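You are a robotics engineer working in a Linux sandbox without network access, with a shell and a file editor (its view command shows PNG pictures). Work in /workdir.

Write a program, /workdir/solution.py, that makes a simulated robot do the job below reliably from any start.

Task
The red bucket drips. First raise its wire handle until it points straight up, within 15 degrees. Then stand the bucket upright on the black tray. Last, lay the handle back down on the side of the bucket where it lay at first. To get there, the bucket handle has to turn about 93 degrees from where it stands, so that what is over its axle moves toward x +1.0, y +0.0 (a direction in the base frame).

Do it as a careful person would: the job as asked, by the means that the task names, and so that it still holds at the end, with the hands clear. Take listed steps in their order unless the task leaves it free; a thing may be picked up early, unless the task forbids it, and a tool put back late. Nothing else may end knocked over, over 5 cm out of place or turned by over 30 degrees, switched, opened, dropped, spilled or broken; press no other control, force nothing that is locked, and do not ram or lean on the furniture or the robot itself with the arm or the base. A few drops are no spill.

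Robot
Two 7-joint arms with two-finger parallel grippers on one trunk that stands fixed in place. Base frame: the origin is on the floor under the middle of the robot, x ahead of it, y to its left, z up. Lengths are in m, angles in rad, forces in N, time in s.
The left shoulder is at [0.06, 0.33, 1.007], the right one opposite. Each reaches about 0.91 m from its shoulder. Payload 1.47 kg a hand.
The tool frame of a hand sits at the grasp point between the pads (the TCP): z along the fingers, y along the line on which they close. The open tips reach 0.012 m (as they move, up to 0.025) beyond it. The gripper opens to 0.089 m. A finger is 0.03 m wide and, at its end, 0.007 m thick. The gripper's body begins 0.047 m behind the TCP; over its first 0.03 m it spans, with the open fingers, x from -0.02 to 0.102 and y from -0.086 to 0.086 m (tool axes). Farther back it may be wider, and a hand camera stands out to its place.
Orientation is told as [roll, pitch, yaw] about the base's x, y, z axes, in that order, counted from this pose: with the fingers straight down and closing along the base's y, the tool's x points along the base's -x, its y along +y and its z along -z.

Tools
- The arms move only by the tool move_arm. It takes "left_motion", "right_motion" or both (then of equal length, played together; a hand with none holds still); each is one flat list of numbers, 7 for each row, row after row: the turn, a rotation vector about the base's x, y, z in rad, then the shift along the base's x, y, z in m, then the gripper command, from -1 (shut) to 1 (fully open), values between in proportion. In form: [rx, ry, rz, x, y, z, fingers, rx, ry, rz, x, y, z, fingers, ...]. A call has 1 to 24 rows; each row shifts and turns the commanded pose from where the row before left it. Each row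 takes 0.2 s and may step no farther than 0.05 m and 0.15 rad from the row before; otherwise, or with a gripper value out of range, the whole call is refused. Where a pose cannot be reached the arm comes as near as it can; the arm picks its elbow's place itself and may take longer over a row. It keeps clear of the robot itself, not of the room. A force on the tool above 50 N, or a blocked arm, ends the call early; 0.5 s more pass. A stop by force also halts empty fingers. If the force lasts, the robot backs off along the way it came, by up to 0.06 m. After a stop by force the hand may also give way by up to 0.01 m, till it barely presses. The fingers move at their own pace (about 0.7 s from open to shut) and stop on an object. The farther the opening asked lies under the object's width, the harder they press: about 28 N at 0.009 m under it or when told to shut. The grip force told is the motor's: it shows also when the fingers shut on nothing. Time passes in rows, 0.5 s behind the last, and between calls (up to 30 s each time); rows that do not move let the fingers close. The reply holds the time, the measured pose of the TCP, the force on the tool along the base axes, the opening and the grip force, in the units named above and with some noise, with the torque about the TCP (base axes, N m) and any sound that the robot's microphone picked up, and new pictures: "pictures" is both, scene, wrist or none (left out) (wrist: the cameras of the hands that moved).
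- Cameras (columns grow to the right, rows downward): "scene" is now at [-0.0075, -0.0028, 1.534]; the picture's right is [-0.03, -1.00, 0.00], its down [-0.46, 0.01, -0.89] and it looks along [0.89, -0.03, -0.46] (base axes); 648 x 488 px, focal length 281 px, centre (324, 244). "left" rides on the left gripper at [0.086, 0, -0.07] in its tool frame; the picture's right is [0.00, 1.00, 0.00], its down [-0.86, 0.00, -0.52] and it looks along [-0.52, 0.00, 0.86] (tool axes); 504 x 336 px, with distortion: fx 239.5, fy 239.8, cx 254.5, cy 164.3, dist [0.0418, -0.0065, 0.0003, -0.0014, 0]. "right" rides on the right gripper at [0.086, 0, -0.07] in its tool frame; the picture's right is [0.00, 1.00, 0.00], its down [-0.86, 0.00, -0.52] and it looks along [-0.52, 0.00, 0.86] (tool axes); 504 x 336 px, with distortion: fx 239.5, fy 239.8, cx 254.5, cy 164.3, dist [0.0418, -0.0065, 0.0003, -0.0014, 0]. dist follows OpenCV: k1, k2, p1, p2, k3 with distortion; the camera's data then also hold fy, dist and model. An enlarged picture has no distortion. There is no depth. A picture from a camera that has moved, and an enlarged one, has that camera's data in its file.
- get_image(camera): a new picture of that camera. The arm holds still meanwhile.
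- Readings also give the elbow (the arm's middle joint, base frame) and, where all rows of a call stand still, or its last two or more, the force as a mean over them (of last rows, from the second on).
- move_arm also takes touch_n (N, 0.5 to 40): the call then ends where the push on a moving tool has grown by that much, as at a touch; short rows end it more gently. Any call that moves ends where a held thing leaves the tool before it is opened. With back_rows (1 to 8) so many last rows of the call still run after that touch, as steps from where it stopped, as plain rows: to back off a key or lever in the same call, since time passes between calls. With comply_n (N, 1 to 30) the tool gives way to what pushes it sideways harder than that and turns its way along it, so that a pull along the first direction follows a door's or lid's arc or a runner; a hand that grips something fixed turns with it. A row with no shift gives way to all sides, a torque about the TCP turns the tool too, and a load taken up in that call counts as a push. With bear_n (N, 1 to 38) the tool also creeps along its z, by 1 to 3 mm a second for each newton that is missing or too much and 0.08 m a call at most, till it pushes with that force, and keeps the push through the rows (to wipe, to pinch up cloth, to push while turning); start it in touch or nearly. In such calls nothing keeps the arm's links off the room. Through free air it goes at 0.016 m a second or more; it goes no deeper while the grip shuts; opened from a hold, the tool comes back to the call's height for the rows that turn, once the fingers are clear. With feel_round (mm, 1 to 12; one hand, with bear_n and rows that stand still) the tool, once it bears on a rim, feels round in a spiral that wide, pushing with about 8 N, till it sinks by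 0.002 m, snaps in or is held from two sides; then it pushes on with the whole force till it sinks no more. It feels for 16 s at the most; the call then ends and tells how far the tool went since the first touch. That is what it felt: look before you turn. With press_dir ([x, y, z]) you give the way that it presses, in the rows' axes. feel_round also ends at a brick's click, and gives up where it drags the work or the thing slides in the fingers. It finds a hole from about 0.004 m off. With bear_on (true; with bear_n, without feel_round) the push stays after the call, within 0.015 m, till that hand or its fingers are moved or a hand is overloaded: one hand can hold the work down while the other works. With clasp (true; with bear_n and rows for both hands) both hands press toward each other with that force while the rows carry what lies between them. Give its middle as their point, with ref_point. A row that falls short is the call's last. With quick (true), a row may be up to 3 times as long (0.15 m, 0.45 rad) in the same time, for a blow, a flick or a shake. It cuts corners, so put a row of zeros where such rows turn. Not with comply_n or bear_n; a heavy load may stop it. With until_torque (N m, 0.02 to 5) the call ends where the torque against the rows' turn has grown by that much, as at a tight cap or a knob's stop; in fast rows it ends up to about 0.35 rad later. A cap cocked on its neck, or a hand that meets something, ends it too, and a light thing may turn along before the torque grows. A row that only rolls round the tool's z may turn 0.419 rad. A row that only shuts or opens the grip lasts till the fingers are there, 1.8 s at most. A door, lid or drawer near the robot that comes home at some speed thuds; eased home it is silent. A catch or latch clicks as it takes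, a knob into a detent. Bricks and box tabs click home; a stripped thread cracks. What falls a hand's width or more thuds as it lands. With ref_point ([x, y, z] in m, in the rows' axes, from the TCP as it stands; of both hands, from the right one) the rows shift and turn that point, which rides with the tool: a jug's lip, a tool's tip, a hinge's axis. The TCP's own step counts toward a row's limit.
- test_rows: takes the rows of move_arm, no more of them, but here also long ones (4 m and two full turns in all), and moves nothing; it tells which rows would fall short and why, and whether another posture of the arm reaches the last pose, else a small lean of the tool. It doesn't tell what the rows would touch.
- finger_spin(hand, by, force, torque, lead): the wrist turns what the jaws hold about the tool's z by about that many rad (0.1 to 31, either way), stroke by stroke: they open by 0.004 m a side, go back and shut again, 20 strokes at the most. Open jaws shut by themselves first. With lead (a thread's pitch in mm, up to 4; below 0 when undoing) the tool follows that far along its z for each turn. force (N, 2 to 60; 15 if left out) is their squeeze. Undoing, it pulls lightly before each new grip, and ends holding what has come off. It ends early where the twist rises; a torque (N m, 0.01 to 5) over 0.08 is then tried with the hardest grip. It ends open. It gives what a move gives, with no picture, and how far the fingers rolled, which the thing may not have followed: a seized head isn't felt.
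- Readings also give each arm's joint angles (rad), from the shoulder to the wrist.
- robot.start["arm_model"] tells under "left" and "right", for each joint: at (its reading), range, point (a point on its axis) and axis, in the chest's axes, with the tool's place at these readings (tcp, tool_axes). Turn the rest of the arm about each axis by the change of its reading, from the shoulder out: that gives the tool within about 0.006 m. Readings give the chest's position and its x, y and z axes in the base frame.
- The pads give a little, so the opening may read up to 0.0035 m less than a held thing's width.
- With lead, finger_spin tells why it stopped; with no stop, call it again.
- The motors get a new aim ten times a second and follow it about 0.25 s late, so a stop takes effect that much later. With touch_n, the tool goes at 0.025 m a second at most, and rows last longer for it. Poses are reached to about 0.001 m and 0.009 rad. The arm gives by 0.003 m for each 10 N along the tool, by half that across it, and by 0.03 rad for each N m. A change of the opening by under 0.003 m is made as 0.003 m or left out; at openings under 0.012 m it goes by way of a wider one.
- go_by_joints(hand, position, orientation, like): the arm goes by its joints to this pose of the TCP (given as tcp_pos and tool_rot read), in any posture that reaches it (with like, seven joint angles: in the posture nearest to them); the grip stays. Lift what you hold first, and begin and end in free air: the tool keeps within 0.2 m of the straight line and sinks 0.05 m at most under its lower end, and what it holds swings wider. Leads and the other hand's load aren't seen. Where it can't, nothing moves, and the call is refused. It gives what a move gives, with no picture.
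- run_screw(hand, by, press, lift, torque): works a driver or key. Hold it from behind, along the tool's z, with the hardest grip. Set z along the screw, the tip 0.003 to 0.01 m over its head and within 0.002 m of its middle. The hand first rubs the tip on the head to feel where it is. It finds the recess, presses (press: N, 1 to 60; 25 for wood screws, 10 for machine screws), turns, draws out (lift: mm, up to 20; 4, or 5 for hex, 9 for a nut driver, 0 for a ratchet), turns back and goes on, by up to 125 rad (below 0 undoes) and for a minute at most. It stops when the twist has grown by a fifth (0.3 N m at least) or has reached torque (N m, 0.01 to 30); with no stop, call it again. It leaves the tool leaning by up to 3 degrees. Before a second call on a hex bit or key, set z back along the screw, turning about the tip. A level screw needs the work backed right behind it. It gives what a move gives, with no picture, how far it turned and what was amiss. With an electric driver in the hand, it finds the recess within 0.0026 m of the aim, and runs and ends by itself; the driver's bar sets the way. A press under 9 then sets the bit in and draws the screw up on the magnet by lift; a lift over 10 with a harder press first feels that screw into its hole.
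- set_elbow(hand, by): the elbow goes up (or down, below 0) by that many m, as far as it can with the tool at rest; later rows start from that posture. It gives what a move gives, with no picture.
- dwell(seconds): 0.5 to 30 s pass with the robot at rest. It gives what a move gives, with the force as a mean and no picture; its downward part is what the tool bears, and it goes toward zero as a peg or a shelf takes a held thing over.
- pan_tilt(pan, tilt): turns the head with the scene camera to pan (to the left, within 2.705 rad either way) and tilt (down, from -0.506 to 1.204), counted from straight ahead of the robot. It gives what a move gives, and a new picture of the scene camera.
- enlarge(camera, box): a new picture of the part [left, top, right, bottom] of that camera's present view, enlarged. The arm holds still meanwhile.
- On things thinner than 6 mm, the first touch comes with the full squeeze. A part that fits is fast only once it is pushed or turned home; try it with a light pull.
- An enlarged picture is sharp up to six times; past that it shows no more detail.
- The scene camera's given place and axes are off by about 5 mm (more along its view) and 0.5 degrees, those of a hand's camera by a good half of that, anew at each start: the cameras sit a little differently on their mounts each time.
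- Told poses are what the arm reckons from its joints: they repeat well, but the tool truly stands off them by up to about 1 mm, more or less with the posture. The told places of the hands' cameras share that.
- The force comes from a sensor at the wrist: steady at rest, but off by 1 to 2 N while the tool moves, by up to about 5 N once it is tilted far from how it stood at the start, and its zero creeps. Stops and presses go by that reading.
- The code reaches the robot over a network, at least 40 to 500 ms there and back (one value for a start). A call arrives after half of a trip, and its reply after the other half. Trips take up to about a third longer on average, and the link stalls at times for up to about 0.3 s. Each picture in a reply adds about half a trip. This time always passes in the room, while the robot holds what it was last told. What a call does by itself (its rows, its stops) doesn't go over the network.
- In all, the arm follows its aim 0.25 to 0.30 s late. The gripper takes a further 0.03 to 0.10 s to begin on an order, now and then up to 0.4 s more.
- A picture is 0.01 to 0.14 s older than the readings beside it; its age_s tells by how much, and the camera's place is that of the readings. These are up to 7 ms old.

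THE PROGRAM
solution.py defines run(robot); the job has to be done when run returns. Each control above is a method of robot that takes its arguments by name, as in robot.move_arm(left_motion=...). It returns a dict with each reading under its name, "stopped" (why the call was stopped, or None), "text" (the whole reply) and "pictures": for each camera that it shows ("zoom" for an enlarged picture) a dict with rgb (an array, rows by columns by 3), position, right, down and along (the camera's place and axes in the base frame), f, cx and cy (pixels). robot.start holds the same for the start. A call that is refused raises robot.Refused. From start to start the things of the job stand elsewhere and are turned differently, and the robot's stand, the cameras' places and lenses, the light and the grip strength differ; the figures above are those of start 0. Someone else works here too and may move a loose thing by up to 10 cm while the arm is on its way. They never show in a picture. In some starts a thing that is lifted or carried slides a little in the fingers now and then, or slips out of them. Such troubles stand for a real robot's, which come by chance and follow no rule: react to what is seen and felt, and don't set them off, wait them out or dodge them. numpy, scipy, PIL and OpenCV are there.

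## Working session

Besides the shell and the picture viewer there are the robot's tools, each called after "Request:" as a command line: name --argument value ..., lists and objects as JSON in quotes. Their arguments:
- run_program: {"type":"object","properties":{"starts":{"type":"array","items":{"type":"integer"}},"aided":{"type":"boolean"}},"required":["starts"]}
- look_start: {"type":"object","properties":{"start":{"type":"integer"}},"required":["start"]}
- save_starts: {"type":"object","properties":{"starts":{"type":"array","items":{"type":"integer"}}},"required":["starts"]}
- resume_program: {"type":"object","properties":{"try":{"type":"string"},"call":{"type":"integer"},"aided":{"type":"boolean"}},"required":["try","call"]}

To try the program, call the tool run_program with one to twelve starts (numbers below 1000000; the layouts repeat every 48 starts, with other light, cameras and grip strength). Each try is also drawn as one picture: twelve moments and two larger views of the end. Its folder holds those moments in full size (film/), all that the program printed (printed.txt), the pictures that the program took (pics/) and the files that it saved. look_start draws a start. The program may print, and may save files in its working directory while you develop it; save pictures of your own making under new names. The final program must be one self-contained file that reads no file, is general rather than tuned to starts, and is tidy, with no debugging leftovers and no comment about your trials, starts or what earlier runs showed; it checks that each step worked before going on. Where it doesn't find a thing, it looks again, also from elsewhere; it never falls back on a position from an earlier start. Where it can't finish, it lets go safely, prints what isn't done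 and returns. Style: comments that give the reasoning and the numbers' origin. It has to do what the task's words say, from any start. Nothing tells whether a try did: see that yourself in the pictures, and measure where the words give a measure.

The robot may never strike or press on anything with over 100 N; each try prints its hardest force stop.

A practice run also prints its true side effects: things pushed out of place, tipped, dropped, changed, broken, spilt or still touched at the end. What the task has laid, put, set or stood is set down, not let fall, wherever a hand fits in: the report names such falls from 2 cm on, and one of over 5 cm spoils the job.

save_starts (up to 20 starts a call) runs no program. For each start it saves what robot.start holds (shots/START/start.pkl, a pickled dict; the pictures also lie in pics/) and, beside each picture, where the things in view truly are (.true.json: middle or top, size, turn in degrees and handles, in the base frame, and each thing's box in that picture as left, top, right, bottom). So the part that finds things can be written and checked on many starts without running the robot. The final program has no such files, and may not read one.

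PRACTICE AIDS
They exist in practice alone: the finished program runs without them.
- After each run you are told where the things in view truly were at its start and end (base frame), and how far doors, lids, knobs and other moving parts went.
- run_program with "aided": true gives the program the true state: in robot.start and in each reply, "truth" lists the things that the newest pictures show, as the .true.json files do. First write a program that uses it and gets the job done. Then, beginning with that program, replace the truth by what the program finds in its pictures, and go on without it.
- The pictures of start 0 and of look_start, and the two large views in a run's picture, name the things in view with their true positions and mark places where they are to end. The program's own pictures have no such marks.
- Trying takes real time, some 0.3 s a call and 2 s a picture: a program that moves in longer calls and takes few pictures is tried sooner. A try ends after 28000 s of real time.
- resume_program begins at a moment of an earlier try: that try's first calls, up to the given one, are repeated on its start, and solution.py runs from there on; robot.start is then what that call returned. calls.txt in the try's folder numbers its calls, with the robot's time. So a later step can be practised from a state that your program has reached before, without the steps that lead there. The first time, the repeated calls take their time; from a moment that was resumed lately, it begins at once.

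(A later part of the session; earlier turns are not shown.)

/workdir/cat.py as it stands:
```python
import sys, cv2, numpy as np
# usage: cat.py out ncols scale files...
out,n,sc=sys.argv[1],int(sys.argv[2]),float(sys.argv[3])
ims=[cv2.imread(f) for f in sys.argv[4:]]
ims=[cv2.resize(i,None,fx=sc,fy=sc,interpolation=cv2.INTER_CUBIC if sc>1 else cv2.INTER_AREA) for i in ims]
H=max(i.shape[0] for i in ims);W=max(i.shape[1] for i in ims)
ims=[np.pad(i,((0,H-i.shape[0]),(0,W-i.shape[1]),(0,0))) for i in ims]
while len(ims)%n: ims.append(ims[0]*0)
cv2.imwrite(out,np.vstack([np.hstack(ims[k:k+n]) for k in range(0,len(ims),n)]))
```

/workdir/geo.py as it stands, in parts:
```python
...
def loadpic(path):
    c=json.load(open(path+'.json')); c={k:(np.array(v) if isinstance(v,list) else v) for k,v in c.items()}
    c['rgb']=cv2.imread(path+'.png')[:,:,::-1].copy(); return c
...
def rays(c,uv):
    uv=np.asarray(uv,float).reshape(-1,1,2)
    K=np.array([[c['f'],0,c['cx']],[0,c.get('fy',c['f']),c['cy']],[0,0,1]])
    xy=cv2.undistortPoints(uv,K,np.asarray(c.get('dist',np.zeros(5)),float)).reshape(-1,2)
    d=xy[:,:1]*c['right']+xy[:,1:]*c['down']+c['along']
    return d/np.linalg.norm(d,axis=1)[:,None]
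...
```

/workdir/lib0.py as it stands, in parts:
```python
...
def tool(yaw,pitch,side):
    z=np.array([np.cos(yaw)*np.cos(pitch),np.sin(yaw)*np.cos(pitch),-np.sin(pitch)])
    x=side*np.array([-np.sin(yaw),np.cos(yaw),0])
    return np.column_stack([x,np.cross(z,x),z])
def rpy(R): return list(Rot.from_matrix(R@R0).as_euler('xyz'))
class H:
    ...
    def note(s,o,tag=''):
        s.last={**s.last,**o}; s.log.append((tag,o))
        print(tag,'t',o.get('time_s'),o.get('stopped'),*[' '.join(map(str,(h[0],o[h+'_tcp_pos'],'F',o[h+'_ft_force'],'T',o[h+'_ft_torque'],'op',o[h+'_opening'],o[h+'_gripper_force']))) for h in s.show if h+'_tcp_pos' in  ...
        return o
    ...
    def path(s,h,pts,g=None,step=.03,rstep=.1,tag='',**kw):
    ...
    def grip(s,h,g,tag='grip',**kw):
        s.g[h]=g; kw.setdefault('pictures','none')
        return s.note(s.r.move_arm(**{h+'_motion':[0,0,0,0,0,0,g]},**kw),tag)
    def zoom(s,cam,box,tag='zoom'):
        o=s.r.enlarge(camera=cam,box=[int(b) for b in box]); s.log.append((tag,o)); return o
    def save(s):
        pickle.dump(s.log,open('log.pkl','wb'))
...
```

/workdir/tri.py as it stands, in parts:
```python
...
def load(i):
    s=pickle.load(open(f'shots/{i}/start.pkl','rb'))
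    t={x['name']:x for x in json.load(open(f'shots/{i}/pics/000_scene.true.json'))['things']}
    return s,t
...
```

View /workdir/v/a.png

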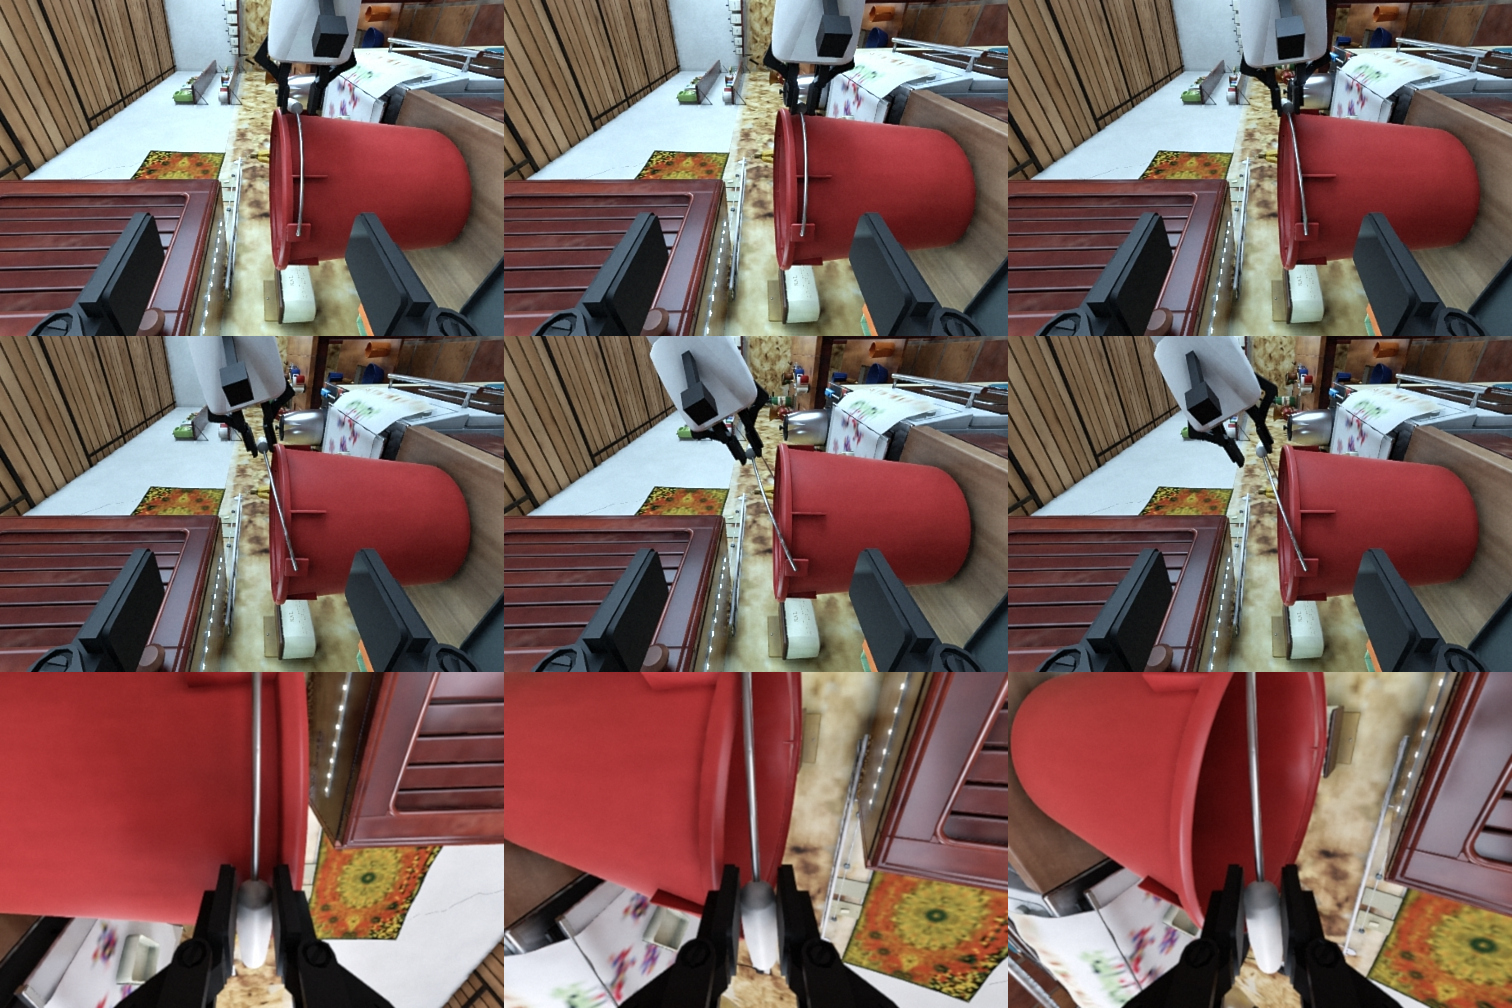

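View /workdir/v/b.png

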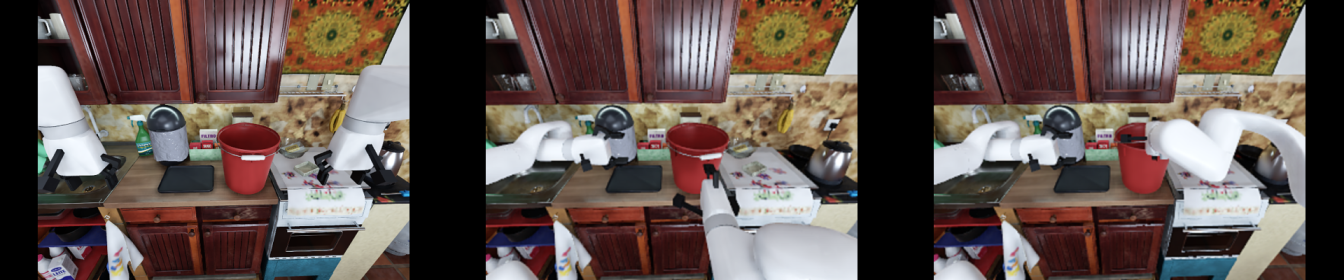

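```bash
cd /workdir; cat lib0.py > solution.py; cat >> solution.py <<'E'
def gcmd(w): return 2*w/0.0888-1
def run(robot):
    h=H(robot)
    T={t['name']:t for t in robot.start['truth']}
    G=np.array(T['bucket handle']['handles'][0]); C=np.array(T['bucket handle']['pivot'])
    u=C-G; u[2]=0; u/=np.linalg.norm(u); yaw=np.arctan2(u[1],u[0])
    d=np.radians
    def at(th,pitch,back=0.019,up=0):
        R=tool(yaw,d(pitch),1)
        return C+0.146*(-u*np.sin(d(th))+np.array([0,0,np.cos(d(th))]))-back*R[:,2]+[0,0,up],R
    R=tool(yaw,0,1)
    h.note(robot.go_by_joints(hand='right',position=list(G-0.12*u),orientation=rpy(R),like=[1.2,-.9,-.26,2.7,-1.95,1.1,.3]),'joints')
    h.path('right',[at(93,-3,.04)],g=gcmd(.034))
    h.path('right',[at(93,-3)],step=.005)
    h.grip('right',-1)
    h.path('right',[at(th,90-th) for th in range(88,64,-4)],rstep=.04,tag='pinched',pictures='wrist')
    h.grip('right',gcmd(.025))
    h.path('right',[at(68,22,.005)],step=.005,tag='deeper',pictures='wrist')
    for th in (56,44,32,20,8):
        h.path('right',[at(th+k,22,.005) for k in (8,4,0)],rstep=.04,tag='cage%d'%th,pictures='wrist')
    h.path('right',[at(0,10,.005)],step=.005,rstep=.04,tag='top',pictures='both')
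    h.grip('right',-1,pictures='wrist')
    h.note(robot.dwell(seconds=1))
    h.path('right',[at(0,10,.005,.02)],step=.005,tag='lift',pictures='wrist')
    h.note(robot.dwell(seconds=1))
    h.path('right',[at(0,10,.005,0)],step=.005,tag='down',pictures='wrist')
    h.note(robot.dwell(seconds=1))
    for th in (0,5,10,15,20):
        if th:
            h.grip('right',-1)
            h.path('right',[at(th,10-th,.005)],step=.005,rstep=.03,tag='to%d'%th,pictures='wrist')
        h.grip('right',gcmd(.05),pictures='wrist')
        h.note(robot.dwell(seconds=3)); h.note(robot.get_image(camera='right'),'free')
    h.save()
E
```

```text
(no output)
```

Request:
run_program --starts '[0]' --aided true

```text
start 0: the program ran to its end; ended at 73 s after 42 calls; force stops 0; side effects: mop bucket/bail is still touched; picture: runs/007_start0/film.png
truly, at the start (base frame, m): bucket handle middle [0.511, -0.128, 1.186], turned to 93.0 degrees (shut 93.0, open -93.0); bucket middle [0.644, -0.132, 1.08], turned -92.0 degrees; serving tray middle [0.659, 0.165, 0.955], turned -90.0 degrees; igniter button middle [0.495, -0.312, 0.887], slid to -0.0 (shut 0.0, open 0.004); flowered tea towel loop middle [0.501, 0.52, 0.868], turned -90.0 degrees; bicycle tea towel middle [0.644, -0.49, 0.961], its own corners [[0.487, -0.312, 0.869], [0.487, -0.669, 0.867], [0.853, -0.665, 0.977], [0.855, -0.309, 0.977]], 85% lying open; butter dish middle [0.675, -0.465, 0.989], turned -65.0 degrees
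truly, at the end (base frame, m): bucket handle middle [0.557, -0.128, 1.314], turned to 23.9 degrees (shut 93.0, open -93.0); bucket middle [0.611, -0.131, 1.08], turned -93.0 degrees; serving tray middle [0.659, 0.165, 0.955], turned -90.0 degrees; fifth wall cupboard door middle [0.725, -0.079, 1.591], turned to 0.0 degrees (shut 0.0, open 100.0); salt box lid middle [0.997, -0.155, 1.185], turned to -0.0 degrees (shut 0.0, open 85.0); stock cube box middle [0.855, -0.005, 0.999], turned -90.0 degrees; flowered tea towel loop middle [0.501, 0.52, 0.868], turned -90.0 degrees
truly, parts that move: bucket handle turns from 93 (shut) to -93 (open) degrees: 93 at the start, 0.5 to 93 on the way, 23.9 at the end; igniter button slides from 0 (shut) to 4 (open) mm: -0 at the start, -0 to -0 on the way, -0 at the end; right counter drawer slides from 0 (shut) to 328 (open) mm: 0 at the start, 0 to 0 on the way, 0 at the end; fifth wall cupboard door turns from 0 (shut) to 100 (open) degrees: 0 at the start, 0 to 0 on the way, 0 at the end; salt box lid turns from 0 (shut) to 85 (open) degrees: -0 at the start, -0 to -0 on the way, -0 at the end
644, -0.132, 1.08], -92.0, 0]
grip t 38.8 None r [0.6396, -0.1318, 1.3405] F [-0.8, -0.2, -3.1] T [0.06, 0.11, -0.02] op 0.02 28.0 [0.5] [[0.645, -0.132, 1.083], -92.0, 0]
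to5 t 40.8 None r [0.6261, -0.1317, 1.338] F [-0.8, -0.2, -3.0] T [0.06, 0.22, -0.02] op 0.02 28.0 [5.3] [[0.644, -0.132, 1.081], -91.0, 0]
grip t 41.9 None r [0.6261, -0.1317, 1.3389] F [-1.0, -0.1, 0.8] T [0.06, 0.08, -0.03] op 0.05 0.1 [6.4] [[0.645, -0.132, 1.08], -91.0, 0]
 t 45.4 None r [0.6262, -0.1317, 1.3386] F [-1.0, -0.2, 0.9] T [0.06, 0.09, -0.02] op 0.05 0.1 [6.4] [[0.645, -0.132, 1.08], -91.0, 0]
free t None None [6.4] [[0.645, -0.132, 1.08], -91.0, 0]
grip t 47.5 None r [0.6261, -0.1317, 1.3387] F [-1.2, -0.2, 0.6] T [0.02, 0.15, -0.05] op 0.02 28.1 [6.0] [[0.644, -0.132, 1.082], -91.0, 0]
to10 t 48.9 None r [0.6133, -0.131, 1.3383] F [-0.9, 0.1, -2.7] T [0.07, 0.24, -0.04] op 0.02 27.7 [9.9] [[0.645, -0.131, 1.084], -91.0, 1]
grip t 50.9 None r [0.6132, -0.1313, 1.336] F [-1.3, 0.0, 0.7] T [0.06, 0.11, -0.03] op 0.05 0.5 [27.7] [[0.644, -0.131, 1.08], -91.0, 0]
 t 54.5 None r [0.6134, -0.1314, 1.3361] F [-1.1, -0.1, 0.6] T [0.06, 0.1, -0.03] op 0.05 0.6 [27.7] [[0.644, -0.131, 1.08], -91.0, 0]
free t None None [27.7] [[0.644, -0.131, 1.08], -91.0, 0]
grip t 56.6 None r [0.6142, -0.1312, 1.3374] F [-1.0, -0.3, -2.8] T [0.07, 0.12, -0.02] op 0.008 25.7 [12.8] [[0.612, -0.132, 1.083], -93.0, 0]
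to15 t 58.6 None r [0.6006, -0.1304, 1.3341] F [-0.8, 0.6, 1.3] T [0.01, 0.14, -0.02] op 0.008 25.5 [17.6] [[0.611, -0.131, 1.081], -93.0, 0]
grip t 60.7 None r [0.6006, -0.1305, 1.3342] F [-1.2, -0.4, 1.6] T [0.05, 0.18, -0.01] op 0.0504 0.1 [18.9] [[0.611, -0.131, 1.08], -93.0, 0]
 t 64.3 None r [0.6007, -0.1304, 1.334] F [-1.1, -0.3, 1.4] T [0.05, 0.17, -0.03] op 0.0504 0.0 [18.9] [[0.611, -0.131, 1.08], -93.0, 0]
free t None None [18.9] [[0.611, -0.131, 1.08], -93.0, 0]
grip t 66.4 None r [0.601, -0.1302, 1.3338] F [-1.0, -0.3, -0.9] T [0.06, 0.18, -0.01] op 0.0072 26.0 [18.5] [[0.61, -0.131, 1.081], -93.0, 0]
to20 t 67.6 None r [0.5884, -0.1298, 1.3315] F [-0.4, 1.1, 3.6] T [-0.08, -0.02, 0.05] op 0.0072 25.5 [24.0] [[0.611, -0.131, 1.081], -93.0, 0]
grip t 69.7 None r [0.589, -0.1305, 1.3284] F [-1.3, -0.3, 1.5] T [0.06, 0.17, 0.0] op 0.0504 0.0 [23.9] [[0.611, -0.131, 1.08], -93.0, 0]
 t 73.2 None r [0.5891, -0.1306, 1.3284] F [-1.3, -0.2, 1.4] T [0.05, 0.17, -0.01] op 0.0504 0.1 [23.9] [[0.611, -0.131, 1.08], -93.0, 0]
free t None None [23.9] [[0.611, -0.131, 1.08], -93.0, 0]
```

```bash
cd /workdir; head -24 runs/007_start0/printed.txt; P=runs/007_start0/pics;  python3 cat.py v/a.png 4 0.8 $(ls $P/*_right.png | sed -n '2p;3p;4p;6p;8p;9p;10p;11p;13p;21p;23p;24p')
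```

```text
joints t 4.1 None r [0.3775, -0.1245, 1.1851] F [-0.7, -0.5, 1.1] T [0.06, 0.13, 0.0] op 0.0888 0.0 [93.0] [[0.644, -0.132, 1.08], -92.0, 0]
 t 5.3 None r [0.4591, -0.1273, 1.1829] F [-0.9, -0.3, 0.6] T [0.05, 0.07, -0.01] op 0.0336 0.1 [93.0] [[0.644, -0.132, 1.08], -92.0, 0]
 t 6.9 None r [0.4788, -0.127, 1.1843] F [-0.9, -0.4, 1.1] T [0.06, 0.13, 0.0] op 0.0336 0.1 [93.0] [[0.644, -0.132, 1.08], -92.0, 0]
grip t 8.1 None r [0.4787, -0.127, 1.1843] F [-1.1, -0.5, 1.1] T [0.06, 0.08, 0.03] op 0.0204 28.0 [92.8] [[0.644, -0.132, 1.08], -92.0, 0]
pinched t 11.3 None r [0.4913, -0.1279, 1.2549] F [-0.8, -0.3, 0.1] T [0.09, 0.2, -0.04] op 0.0208 27.8 [68.0] [[0.644, -0.132, 1.08], -91.0, 0]
grip t 12.4 None r [0.491, -0.1278, 1.2545] F [-1.0, 0.0, 0.5] T [0.03, 0.08, -0.05] op 0.0248 0.9 [69.0] [[0.644, -0.132, 1.08], -91.0, 0]
deeper t 13.6 None r [0.5038, -0.128, 1.2499] F [-1.2, -0.2, 0.6] T [0.04, 0.09, -0.03] op 0.0248 0.1 [68.9] [[0.645, -0.132, 1.08], -91.0, 0]
cage56 t 14.8 None r [0.5189, -0.1287, 1.2764] F [-1.3, -0.2, 0.5] T [0.04, 0.06, -0.03] op 0.0248 0.3 [57.0] [[0.645, -0.132, 1.08], -91.0, 0]
cage44 t 16.1 None r [0.5381, -0.129, 1.3002] F [-0.8, 0.0, 0.2] T [0.04, 0.03, -0.02] op 0.0248 0.6 [44.8] [[0.645, -0.132, 1.08], -91.0, 0]
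cage32 t 17.3 None r [0.5614, -0.1298, 1.3185] F [-0.6, -0.3, 0.6] T [0.04, 0.08, -0.03] op 0.0248 0.4 [33.1] [[0.645, -0.132, 1.08], -91.0, 0]
cage20 t 18.6 None r [0.59, -0.1313, 1.3328] F [-0.8, -0.3, 0.3] T [0.05, 0.07, -0.02] op 0.0248 0.4 [20.6] [[0.645, -0.132, 1.08], -91.0, 0]
cage8 t 19.8 None r [0.6189, -0.1307, 1.3383] F [-0.9, -0.2, 0.0] T [0.05, 0.05, -0.01] op 0.0248 0.9 [10.2] [[0.645, -0.132, 1.08], -91.0, 0]
top t 21.6 None r [0.6397, -0.1319, 1.3405] F [-1.1, -0.4, 0.3] T [0.05, 0.09, -0.01] op 0.0248 0.3 [1.0] [[0.645, -0.132, 1.08], -91.0, 0]
grip t 23.5 None r [0.6389, -0.132, 1.3413] F [-0.8, 0.0, -3.2] T [0.04, 0.1, -0.05] op 0.02 27.6 [0.6] [[0.644, -0.132, 1.083], -91.0, 0]
 t 25.1 None r [0.639, -0.132, 1.341] F [-0.8, 0.0, -3.1] T [0.04, 0.13, -0.06] op 0.02 27.8 [0.6] [[0.644, -0.132, 1.083], -91.0, 0]
lift t 27.3 None r [0.6388, -0.1321, 1.3591] F [-0.7, -0.5, -3.1] T [0.07, 0.13, 0.02] op 0.02 27.9 [0.5] [[0.644, -0.132, 1.101], -91.0, 0]
 t 28.9 None r [0.6391, -0.132, 1.3594] F [-0.7, -0.4, -3.2] T [0.06, 0.11, 0.01] op 0.02 27.9 [0.6] [[0.644, -0.132, 1.102], -91.0, 0]
down t 30.3 None r [0.6394, -0.1317, 1.34] F [-0.7, -0.2, -3.2] T [0.05, 0.12, -0.02] op 0.02 27.8 [0.8] [[0.644, -0.132, 1.082], -92.0, 0]
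 t 31.9 None r [0.6394, -0.1315, 1.3402] F [-0.7, -0.2, -3.1] T [0.05, 0.13, -0.03] op 0.02 27.7 [0.8] [[0.644, -0.132, 1.082], -92.0, 0]
grip t 33.1 None r [0.6391, -0.132, 1.3404] F [-0.8, -0.3, 1.1] T [0.06, 0.12, -0.01] op 0.05 0.0 [0.8] [[0.644, -0.132, 1.08], -92.0, 0]
 t 36.7 None r [0.6391, -0.1319, 1.3402] F [-0.8, -0.2, 1.1] T [0.05, 0.12, -0.02] op 0.05 0.0 [0.8] [[0.644, -0.132, 1.08], -92.0, 0]
free t None None [0.8] [[0.644, -0.132, 1.08], -92.0, 0]
grip t 38.8 None r [0.6396, -0.1318, 1.3405] F [-0.8, -0.2, -3.1] T [0.06, 0.11, -0.02] op 0.02 28.0 [0.5] [[0.645, -0.132, 1.083], -92.0, 0]
to5 t 40.8 None r [0.6261, -0.1317, 1.338] F [-0.8, -0.2, -3.0] T [0.06, 0.22, -0.02] op 0.02 28.0 [5.3] [[0.644, -0.132, 1.081], -91.0, 0]
```

View /workdir/v/a.png

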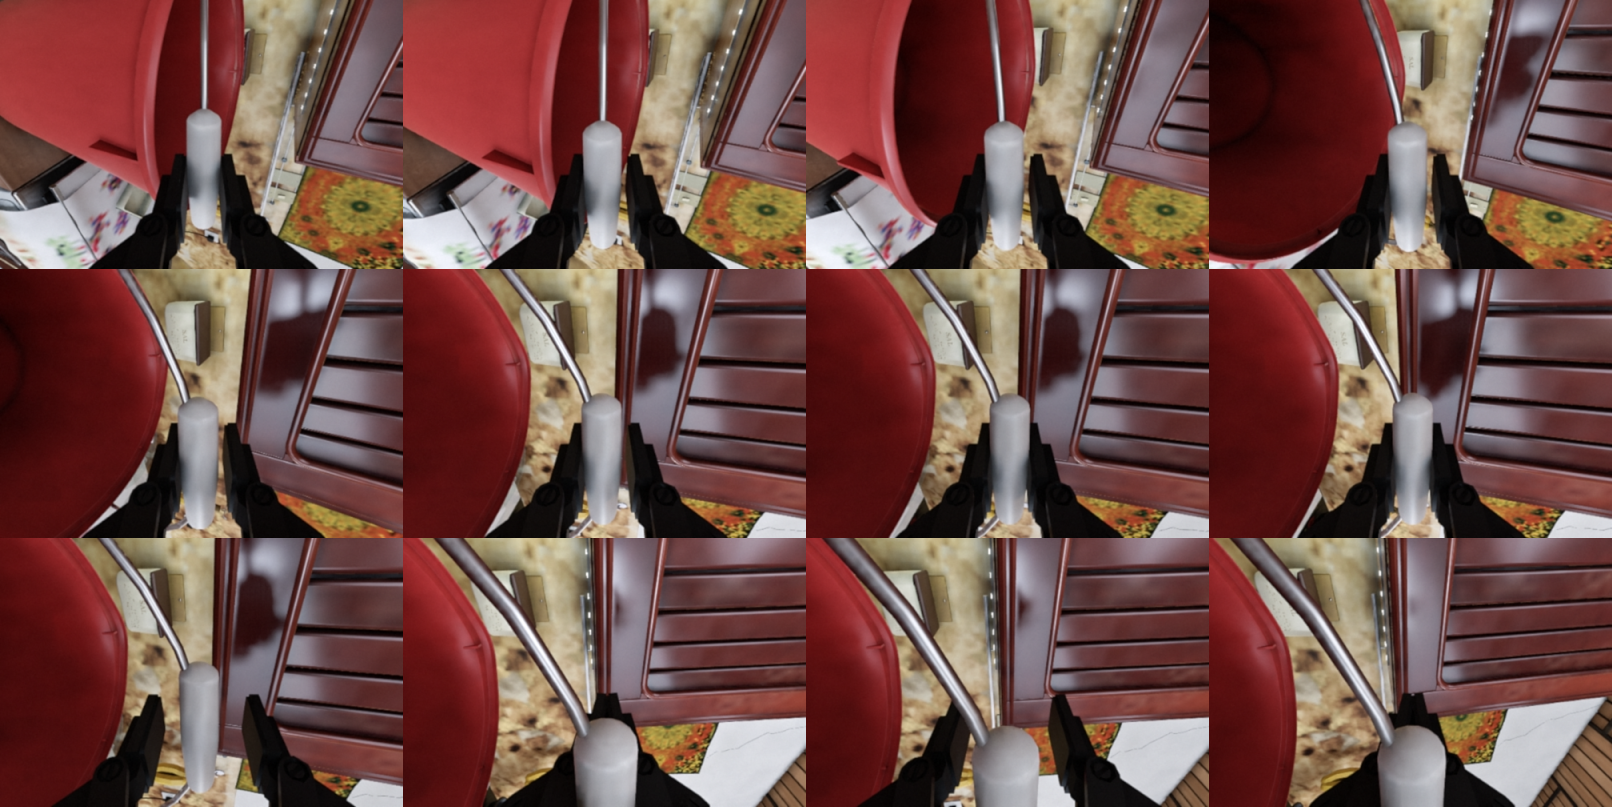

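```bash
cd /workdir; cat > binm.py <<'E'
import json,glob,pickle,numpy as np
from geo import *
names={}
for f in glob.glob('shots/*/pics/*.true.json'):
    for t in json.load(open(f))['things']: names.setdefault(t['name'],(f,t))
for k,(f,t) in names.items():
    if 'bin' in k: print(f,t)
print(list(names))
def truth(i):
    d={}
    for c in('left','right','scene'):
        d.update({x['name']:x for x in json.load(open(f'shots/{i}/pics/000_{c}.true.json'))['things']})
    return d
res=[]
for i in range(48):
    d=truth(i)
    if 'igniter button' in d: off=np.array(d['igniter button']['centre'][:2])-[.495,-.312]
    elif 'butter dish' in d: off=np.array(d['butter dish']['centre'][:2])-[.675,-.465]
    else: off=np.array(d['bucket']['centre'][:2])-[.63,-.15]
    b=np.array([.86,.295])+off; t=np.array(d['serving tray']['centre'][:2])
    res.append((round(float(np.linalg.norm(b-t)),3),i,np.round(t-off,3).tolist(),d['serving tray']['yaw']))
for r in sorted(res)[:24]: print(r)
# dome: sphere fit from zoom
c=loadpic('runs/005_start0/pics/002_zoom')
uv=np.array([(791,115),(799,82),(815,58),(845,41),(878,36),(915,44),(950,66),(971,95),(980,120)])-[648,0]
d=rays(c,uv); 
from scipy.optimize import least_squares
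r=least_squares(lambda x: np.linalg.norm(np.cross(np.array([.86,x[0],x[1]])-c['position'],d),axis=1)-x[2],[.295,1.186,.1]); print(r.x,r.fun)
E
python3 binm.py
```

```text
shots/10/pics/000_scene.true.json {'name': 'counter bin lid', 'centre': [0.707, 0.295, 1.238], 'handles': [[0.644, 0.295, 1.192]], 'moves': 'turns', 'axis': [0.0, 1.0, 0.0], 'pivot': [0.76, 0.295, 1.186], 'now': -0.0, 'shut_open': [0.0, 80.0], 'box': [162, 152, 250, 214]}
['bucket handle', 'bucket', 'serving tray', 'igniter button', 'flowered tea towel loop', 'bicycle tea towel', 'butter dish', 'counter bin lid', 'cooker lid']
(0.23, 20, [0.63, 0.308], -96.0)
(0.239, 0, [0.659, 0.165], -90.0)
(0.239, 19, [0.659, 0.165], -90.0)
(0.239, 29, [0.659, 0.165], -90.0)
(0.239, 36, [0.659, 0.165], -90.0)
(0.242, 26, [0.618, 0.304], 84.0)
(0.243, 32, [0.621, 0.252], -86.0)
(0.243, 41, [0.627, 0.227], -83.0)
(0.243, 43, [0.618, 0.279], -88.0)
(0.243, 45, [0.627, 0.227], 97.0)
(0.244, 37, [0.635, 0.201], -92.0)
(0.244, 46, [0.618, 0.266], -82.0)
(0.246, 3, [0.614, 0.282], -95.0)
(0.247, 2, [0.615, 0.266], -105.0)
(0.247, 35, [0.619, 0.243], -102.0)
(0.248, 6, [0.612, 0.282], -91.0)
(0.252, 1, [0.631, 0.19], -88.0)
(0.252, 5, [0.621, 0.215], 81.0)
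(0.253, 7, [0.615, 0.232], -94.0)
(0.253, 31, [0.608, 0.275], -71.0)
(0.254, 22, [0.613, 0.234], -105.0)
(0.254, 23, [0.621, 0.209], -85.0)
(0.256, 24, [0.607, 0.255], 99.0)
(0.26, 28, [0.6, 0.3], -90.0)
[0.29629715 1.1924835  0.10428308] [-2.31375545e-03 -4.36220870e-05  2.53669308e-03  1.52293831e-03
  7.78617429e-05 -1.91892336e-03 -1.68229801e-03 -5.10873218e-04
  2.33197899e-03]
```

```bash
cd /workdir; cat lib0.py > solution.py; cat >> solution.py <<'E'
def gcmd(w): return 2*w/0.0888-1
def run(robot):
    h=H(robot)
    T={t['name']:t for t in robot.start['truth']}
    G=np.array(T['bucket handle']['handles'][0]); C=np.array(T['bucket handle']['pivot'])
    u=C-G; u[2]=0; u/=np.linalg.norm(u); yaw=np.arctan2(u[1],u[0])
    d=np.radians
    def at(th,pitch,back=0.019,up=0):
        R=tool(yaw,d(pitch),1)
        return C+0.1455*(-u*np.sin(d(th))+np.array([0,0,np.cos(d(th))]))-back*R[:,2]+[0,0,up],R
    R=tool(yaw,0,1)
    h.note(robot.go_by_joints(hand='right',position=list(G-0.12*u),orientation=rpy(R),like=[1.2,-.9,-.26,2.7,-1.95,1.1,.3]),'joints')
    h.path('right',[at(93,-3,.04)],g=gcmd(.034))
    h.path('right',[at(93,-3)],step=.005)
    h.grip('right',-1)
    h.path('right',[at(th,90-th) for th in range(88,64,-4)],rstep=.04,tag='pinched')
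    h.grip('right',gcmd(.025))
    h.path('right',[at(68,22,.005)]+[at(th,22*th/68,.005) for th in range(64,-1,-4)],step=.008,tag='cage',pictures='wrist')
    h.grip('right',-1,pictures='wrist')
    h.path('right',[at(0,0,.005,.03)],step=.005,tag='lift',pictures='wrist')
    tr=np.array(T['serving tray']['centre'])
    R=tool(d(15),0,1)
    def over(dx,up): return np.array([tr[0]+dx,tr[1],1.3385+up])-.005*R[:,2],R
    for dx in (0,-.004,-.008,-.012,-.02,-.035,.006):
        h.path('right',[over(dx,.03)],step=.015,tag='over %.3f'%dx,pictures='scene')
        if dx==0: h.zoom('scene',[170,270,330,390])
        for up in (.014,.010,.006,.002):
            o=h.path('right',[over(dx,up)],step=.004,tag='   %.3f'%up,pictures='wrist')
            if o['right_ft_force'][2]>0: break
        h.grip('right',gcmd(.03),tag='   free',pictures='scene')
        if dx in(0,-.02): h.zoom('scene',[170,270,330,390])
        h.grip('right',-1)
        h.path('right',[over(dx,.03)],step=.008,tag='up')
    h.save()
E
```

```text
(no output)
```

Request:
run_program --starts '[9]' --aided true

```text
start 9: the program ran to its end; ended at 116 s after 67 calls; force stops 0; side effects: mop bucket/bail is still touched; picture: runs/008_start9/film.png
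truly, at the start (base frame, m): bucket handle middle [0.497, -0.15, 1.186], turned to 93.0 degrees (shut 93.0, open -93.0); bucket middle [0.63, -0.15, 1.08], turned -90.0 degrees; serving tray middle [0.642, 0.147, 0.955], turned -89.0 degrees; igniter button middle [0.495, -0.312, 0.887], slid to -0.0 (shut 0.0, open 0.004); flowered tea towel loop middle [0.501, 0.52, 0.868], turned -90.0 degrees; bicycle tea towel middle [0.644, -0.49, 0.961], its own corners [[0.487, -0.312, 0.869], [0.487, -0.669, 0.867], [0.853, -0.665, 0.977], [0.855, -0.309, 0.977]], 85% lying open; butter dish middle [0.675, -0.465, 0.989], turned -65.0 degrees
truly, at the end (base frame, m): bucket handle middle [0.612, 0.129, 1.351], turned to 10.3 degrees (shut 93.0, open -93.0); bucket middle [0.634, 0.138, 1.108], turned -76.0 degrees; serving tray middle [0.642, 0.147, 0.955], turned -89.0 degrees; counter bin lid middle [0.807, 0.295, 1.238], turned to -0.0 degrees (shut 0.0, open 80.0); fourth wall cupboard door middle [0.725, 0.295, 1.592], turned to 0.0 degrees (shut 0.0, open 100.0); fifth wall cupboard door middle [0.725, -0.079, 1.591], turned to 0.0 degrees (shut 0.0, open 100.0); counter bin middle [0.86, 0.295, 1.117], turned -90.0 degrees; tea box middle [0.855, 0.145, 1.002], turned -90.0 degrees; juice powder box middle [0.855, 0.072, 1.009], turned -90.0 degrees; flowered tea towel loop middle [0.501, 0.52, 0.868], turned -90.0 degrees; stock cube box middle [0.855, -0.005, 0.999], turned -90.0 degrees
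truly, parts that move: bucket handle turns from 93 (shut) to -93 (open) degrees: 93 at the start, -3.5 to 93 on the way, 10.3 at the end; igniter button slides from 0 (shut) to 4 (open) mm: -0 at the start, -0 to -0 on the way, -0 at the end; right counter drawer slides from 0 (shut) to 328 (open) mm: 0 at the start, 0 to 0 on the way, 0 at the end; fifth wall cupboard door turns from 0 (shut) to 100 (open) degrees: 0 at the start, 0 to 0 on the way, 0 at the end; salt box lid turns from 0 (shut) to 85 (open) degrees: -0 at the start, -0 to -0 on the way, -0 at the end; counter bin lid turns from 0 (shut) to 80 (open) degrees: -0 at the start, -0 to -0 on the way, -0 at the end; fourth wall cupboard door turns from 0 (shut) to 100 (open) degrees: 0 at the start, 0 to 0 on the way, 0 at the end
] op 0.0075 26.5 [16.7] [[0.61, 0.141, 1.091], -76.0, 3]
   free t 88.3 None r [0.618, 0.1449, 1.3439] F [-0.4, -0.8, -1.7] T [0.02, -0.26, 0.21] op 0.0305 0.2 [17.4] [[0.611, 0.141, 1.091], -76.0, 4]
grip t 90.2 None r [0.6181, 0.1448, 1.3436] F [-0.2, -0.8, -2.0] T [0.02, -0.28, 0.2] op 0.0075 25.7 [17.3] [[0.611, 0.141, 1.091], -76.0, 4]
up t 91.8 None r [0.6168, 0.1461, 1.3656] F [0.2, -0.7, -6.5] T [0.06, -0.38, 0.22] op 0.0075 25.6 [13.6] [[0.616, 0.143, 1.113], -76.0, 1]
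over -0.035 t 92.9 None r [0.6019, 0.1458, 1.3686] F [-0.1, -0.2, -5.5] T [0.03, -0.24, 0.14] op 0.0075 25.5 [14.6] [[0.599, 0.142, 1.116], -76.0, 1]
   0.014 t 94.8 None r [0.6022, 0.1458, 1.3531] F [0.4, -0.1, -6.3] T [0.04, -0.34, 0.14] op 0.0075 25.5 [14.2] [[0.6, 0.144, 1.1], -76.0, 1]
   0.010 t 96.1 None r [0.602, 0.1453, 1.348] F [-0.2, 0.1, -6.3] T [0.06, -0.33, 0.1] op 0.0075 25.4 [14.2] [[0.6, 0.142, 1.095], -76.0, 1]
   0.006 t 97.1 None r [0.6029, 0.1456, 1.3452] F [0.5, -0.7, -3.9] T [0.03, -0.4, 0.18] op 0.0075 26.1 [16.5] [[0.597, 0.141, 1.092], -76.0, 3]
   0.002 t 98.5 None r [0.6024, 0.1453, 1.3451] F [1.5, -0.9, 1.3] T [0.0, -0.51, 0.23] op 0.0075 25.9 [17.1] [[0.598, 0.141, 1.092], -76.0, 3]
   free t 100.6 None r [0.6027, 0.1456, 1.3454] F [-0.2, -0.4, -1.5] T [0.01, -0.23, 0.17] op 0.0305 0.1 [19.2] [[0.599, 0.141, 1.091], -77.0, 4]
grip t 102.7 None r [0.6032, 0.1452, 1.3448] F [0.0, -0.4, -2.5] T [0.03, -0.28, 0.17] op 0.0075 26.5 [17.4] [[0.598, 0.141, 1.092], -77.0, 3]
up t 104.2 None r [0.6004, 0.147, 1.3639] F [-0.3, -0.3, -6.2] T [0.1, -0.45, 0.14] op 0.0085 25.5 [-1.7] [[0.562, 0.128, 1.107], -78.0, 1]
over 0.006 t 106.3 None r [0.6434, 0.1456, 1.3683] F [0.0, -0.4, -6.1] T [0.09, -0.42, 0.16] op 0.0085 26.0 [-3.5] [[0.608, 0.128, 1.111], -77.0, 1]
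   0.014 t 108.1 None r [0.6431, 0.1454, 1.3533] F [0.0, -0.6, -5.6] T [0.11, -0.44, 0.18] op 0.0085 25.7 [-3.1] [[0.606, 0.127, 1.096], -78.0, 1]
   0.010 t 109.4 None r [0.6428, 0.1428, 1.3528] F [1.4, -1.4, 2.0] T [0.17, -0.29, 0.13] op 0.0085 26.0 [-2.5] [[0.606, 0.126, 1.095], -78.0, 0]
   free t 112.7 None r [0.6431, 0.1436, 1.3526] F [-0.4, -0.5, -1.9] T [0.02, -0.29, 0.16] op 0.03 0.0 [7.8] [[0.615, 0.128, 1.09], -78.0, 3]
grip t 115.0 None r [0.6442, 0.1433, 1.353] F [-0.1, -0.3, -6.0] T [0.07, -0.31, 0.16] op 0.008 25.8 [11.0] [[0.636, 0.135, 1.097], -76.0, 1]
up t 116.3 None r [0.6423, 0.1483, 1.3634] F [0.0, -0.5, -6.0] T [0.06, -0.32, 0.17] op 0.008 25.5 [10.3] [[0.634, 0.138, 1.108], -76.0, 1]
```

```bash
cd /workdir; head -42 runs/008_start9/printed.txt | tail -37; P=runs/008_start9/pics;  python3 cat.py v/a.png 3 0.8 $(ls $P/*_zoom.png) $(ls $P/*_right.png | sed -n '3p;5p;8p')
```

```text
grip t 13.3 None r [0.4774, -0.1489, 1.2552] F [0.2, -0.2, -1.9] T [-0.02, -0.14, 0.13] op 0.0255 0.2 [68.7] [[0.63, -0.15, 1.08], -90.0, 0]
cage t 18.9 None r [0.5661, -0.1505, 1.3263] F [0.3, 0.1, -2.1] T [-0.05, -0.21, 0.13] op 0.0255 0.1 [25.6] [[0.63, -0.15, 1.08], -90.0, 0]
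cage t 22.1 None r [0.6252, -0.1505, 1.3389] F [0.3, -0.2, -1.8] T [-0.05, -0.26, 0.17] op 0.0255 0.2 [13.8] [[0.629, -0.15, 1.08], -90.0, 0]
grip t 23.8 None r [0.625, -0.1504, 1.3377] F [0.6, -0.2, -1.6] T [-0.06, -0.27, 0.15] op 0.0073 25.9 [12.8] [[0.618, -0.151, 1.084], -90.0, 1]
lift t 26.0 None r [0.6256, -0.1497, 1.3691] F [0.5, -0.2, -6.3] T [-0.07, -0.32, 0.14] op 0.0073 25.8 [12.0] [[0.619, -0.149, 1.115], -90.0, 0]
over 0.000 t 31.1 None r [0.6379, 0.1461, 1.3692] F [0.3, -0.1, -6.5] T [0.07, -0.32, 0.16] op 0.0073 26.2 [11.7] [[0.634, 0.143, 1.115], -75.0, 1]
   0.014 t 33.3 None r [0.6366, 0.146, 1.3528] F [0.4, -0.2, -5.8] T [0.03, -0.27, 0.15] op 0.0073 25.7 [11.8] [[0.631, 0.145, 1.099], -75.0, 0]
   0.010 t 34.6 None r [0.6376, 0.1455, 1.349] F [0.6, -0.6, -6.4] T [0.07, -0.37, 0.24] op 0.0073 25.9 [12.0] [[0.631, 0.143, 1.095], -75.0, 0]
   0.006 t 35.9 None r [0.6374, 0.1456, 1.3458] F [0.8, -0.2, -3.3] T [0.21, -0.29, 0.12] op 0.0073 26.2 [15.2] [[0.628, 0.144, 1.091], -75.0, 3]
   0.002 t 37.2 None r [0.6364, 0.145, 1.3433] F [1.2, -0.5, 2.5] T [0.1, -0.26, 0.03] op 0.0073 25.8 [17.4] [[0.629, 0.143, 1.09], -76.0, 3]
   free t 39.3 None r [0.6364, 0.1454, 1.3436] F [0.0, -0.8, -1.5] T [0.02, -0.24, 0.21] op 0.03 0.1 [16.6] [[0.628, 0.142, 1.09], -76.0, 3]
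grip t 41.2 None r [0.6366, 0.1454, 1.3432] F [0.2, -0.9, -1.9] T [0.03, -0.28, 0.23] op 0.0075 26.2 [16.5] [[0.628, 0.142, 1.09], -76.0, 3]
up t 42.8 None r [0.6378, 0.1456, 1.3639] F [0.1, -0.4, -6.2] T [0.09, -0.34, 0.17] op 0.0075 25.7 [13.2] [[0.636, 0.142, 1.111], -76.0, 0]
over -0.004 t 43.8 None r [0.6332, 0.1463, 1.3681] F [-0.2, -0.3, -6.1] T [0.06, -0.32, 0.17] op 0.0075 25.7 [13.2] [[0.631, 0.145, 1.115], -76.0, 1]
   0.014 t 45.6 None r [0.6319, 0.1459, 1.3528] F [0.3, -0.3, -6.5] T [0.07, -0.35, 0.19] op 0.0075 26.0 [13.4] [[0.63, 0.144, 1.1], -76.0, 1]
   0.010 t 46.9 None r [0.6339, 0.1456, 1.3489] F [0.6, -1.3, -5.8] T [0.0, -0.29, 0.23] op 0.0075 26.4 [13.4] [[0.632, 0.143, 1.095], -76.0, 1]
   0.006 t 48.4 None r [0.6321, 0.147, 1.3444] F [0.2, -0.4, -5.8] T [0.07, -0.31, 0.26] op 0.0075 26.2 [15.9] [[0.626, 0.143, 1.091], -76.0, 3]
   0.002 t 49.7 None r [0.6332, 0.1442, 1.3433] F [0.5, 0.1, -0.5] T [0.09, -0.34, 0.17] op 0.0075 25.8 [16.8] [[0.626, 0.141, 1.09], -76.0, 3]
   free t 52.3 None r [0.6333, 0.1442, 1.3437] F [0.1, -0.3, -1.6] T [0.02, -0.26, 0.15] op 0.0305 0.1 [16.8] [[0.626, 0.141, 1.09], -76.0, 3]
grip t 53.6 None r [0.6332, 0.1443, 1.3433] F [0.3, -0.4, -1.8] T [0.02, -0.25, 0.18] op 0.0075 26.0 [16.8] [[0.626, 0.141, 1.09], -76.0, 3]
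up t 55.2 None r [0.6341, 0.1467, 1.365] F [0.0, -0.5, -6.1] T [0.06, -0.31, 0.2] op 0.0075 26.3 [13.3] [[0.633, 0.143, 1.112], -76.0, 0]
over -0.008 t 56.2 None r [0.6296, 0.1448, 1.3681] F [0.0, 0.0, -6.8] T [0.08, -0.4, 0.11] op 0.0075 26.4 [13.2] [[0.626, 0.143, 1.115], -76.0, 1]
   0.014 t 57.9 None r [0.6293, 0.1451, 1.3546] F [0.2, -0.5, -5.6] T [0.0, -0.24, 0.16] op 0.0075 25.7 [13.5] [[0.627, 0.142, 1.101], -76.0, 0]
   0.010 t 59.1 None r [0.6285, 0.1469, 1.3469] F [0.1, -0.5, -5.7] T [0.03, -0.27, 0.19] op 0.0075 25.8 [14.7] [[0.624, 0.145, 1.094], -76.0, 1]
   0.006 t 60.2 None r [0.6289, 0.1459, 1.3454] F [0.1, -0.5, -5.6] T [0.08, -0.28, 0.19] op 0.0075 25.7 [15.4] [[0.624, 0.142, 1.092], -75.0, 2]
   0.002 t 61.5 None r [0.6291, 0.1446, 1.3434] F [0.6, -0.3, -0.4] T [0.06, -0.29, 0.2] op 0.0075 26.0 [16.5] [[0.62, 0.141, 1.09], -76.0, 3]
   free t 64.3 None r [0.6296, 0.145, 1.3436] F [0.2, -0.6, -1.6] T [0.02, -0.25, 0.21] op 0.0305 0.1 [16.3] [[0.62, 0.141, 1.09], -76.0, 3]
grip t 65.6 None r [0.6296, 0.145, 1.3433] F [0.3, -0.6, -1.9] T [0.01, -0.27, 0.2] op 0.0075 25.5 [16.3] [[0.62, 0.141, 1.09], -76.0, 3]
up t 67.1 None r [0.6291, 0.1463, 1.3653] F [0.3, -0.3, -6.2] T [0.04, -0.34, 0.16] op 0.0075 25.8 [13.2] [[0.628, 0.144, 1.112], -76.0, 1]
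over -0.012 t 68.2 None r [0.6251, 0.1453, 1.3685] F [0.0, -0.3, -6.1] T [0.04, -0.31, 0.15] op 0.0075 26.1 [13.3] [[0.624, 0.143, 1.115], -76.0, 1]
   0.014 t 70.1 None r [0.6255, 0.1461, 1.3526] F [0.1, 0.2, -6.3] T [0.04, -0.34, 0.08] op 0.0075 26.6 [13.2] [[0.625, 0.144, 1.099], -76.0, 1]
   0.010 t 71.4 None r [0.6241, 0.146, 1.3487] F [0.3, -0.2, -5.9] T [0.05, -0.27, 0.15] op 0.0075 26.4 [13.8] [[0.623, 0.144, 1.095], -76.0, 1]
   0.006 t 72.8 None r [0.6257, 0.1452, 1.3445] F [0.0, -0.5, -5.7] T [0.03, -0.29, 0.17] op 0.0075 25.9 [16.3] [[0.619, 0.142, 1.091], -76.0, 3]
   0.002 t 74.0 None r [0.625, 0.1452, 1.3438] F [1.0, -0.3, -0.2] T [0.06, -0.43, 0.21] op 0.0075 26.4 [17.2] [[0.618, 0.142, 1.09], -76.0, 3]
   free t 76.6 None r [0.625, 0.1453, 1.3442] F [-0.6, -0.2, -1.8] T [0.03, -0.3, 0.11] op 0.0305 0.0 [17.2] [[0.618, 0.142, 1.09], -76.0, 3]
grip t 78.1 None r [0.6251, 0.1454, 1.3435] F [-0.3, -0.2, -2.0] T [0.03, -0.29, 0.11] op 0.0075 25.6 [17.1] [[0.618, 0.142, 1.09], -76.0, 3]
up t 79.7 None r [0.6255, 0.1465, 1.3657] F [0.2, -0.8, -6.2] T [0.06, -0.34, 0.23] op 0.0075 25.7 [13.6] [[0.624, 0.144, 1.112], -76.0, 1]
```

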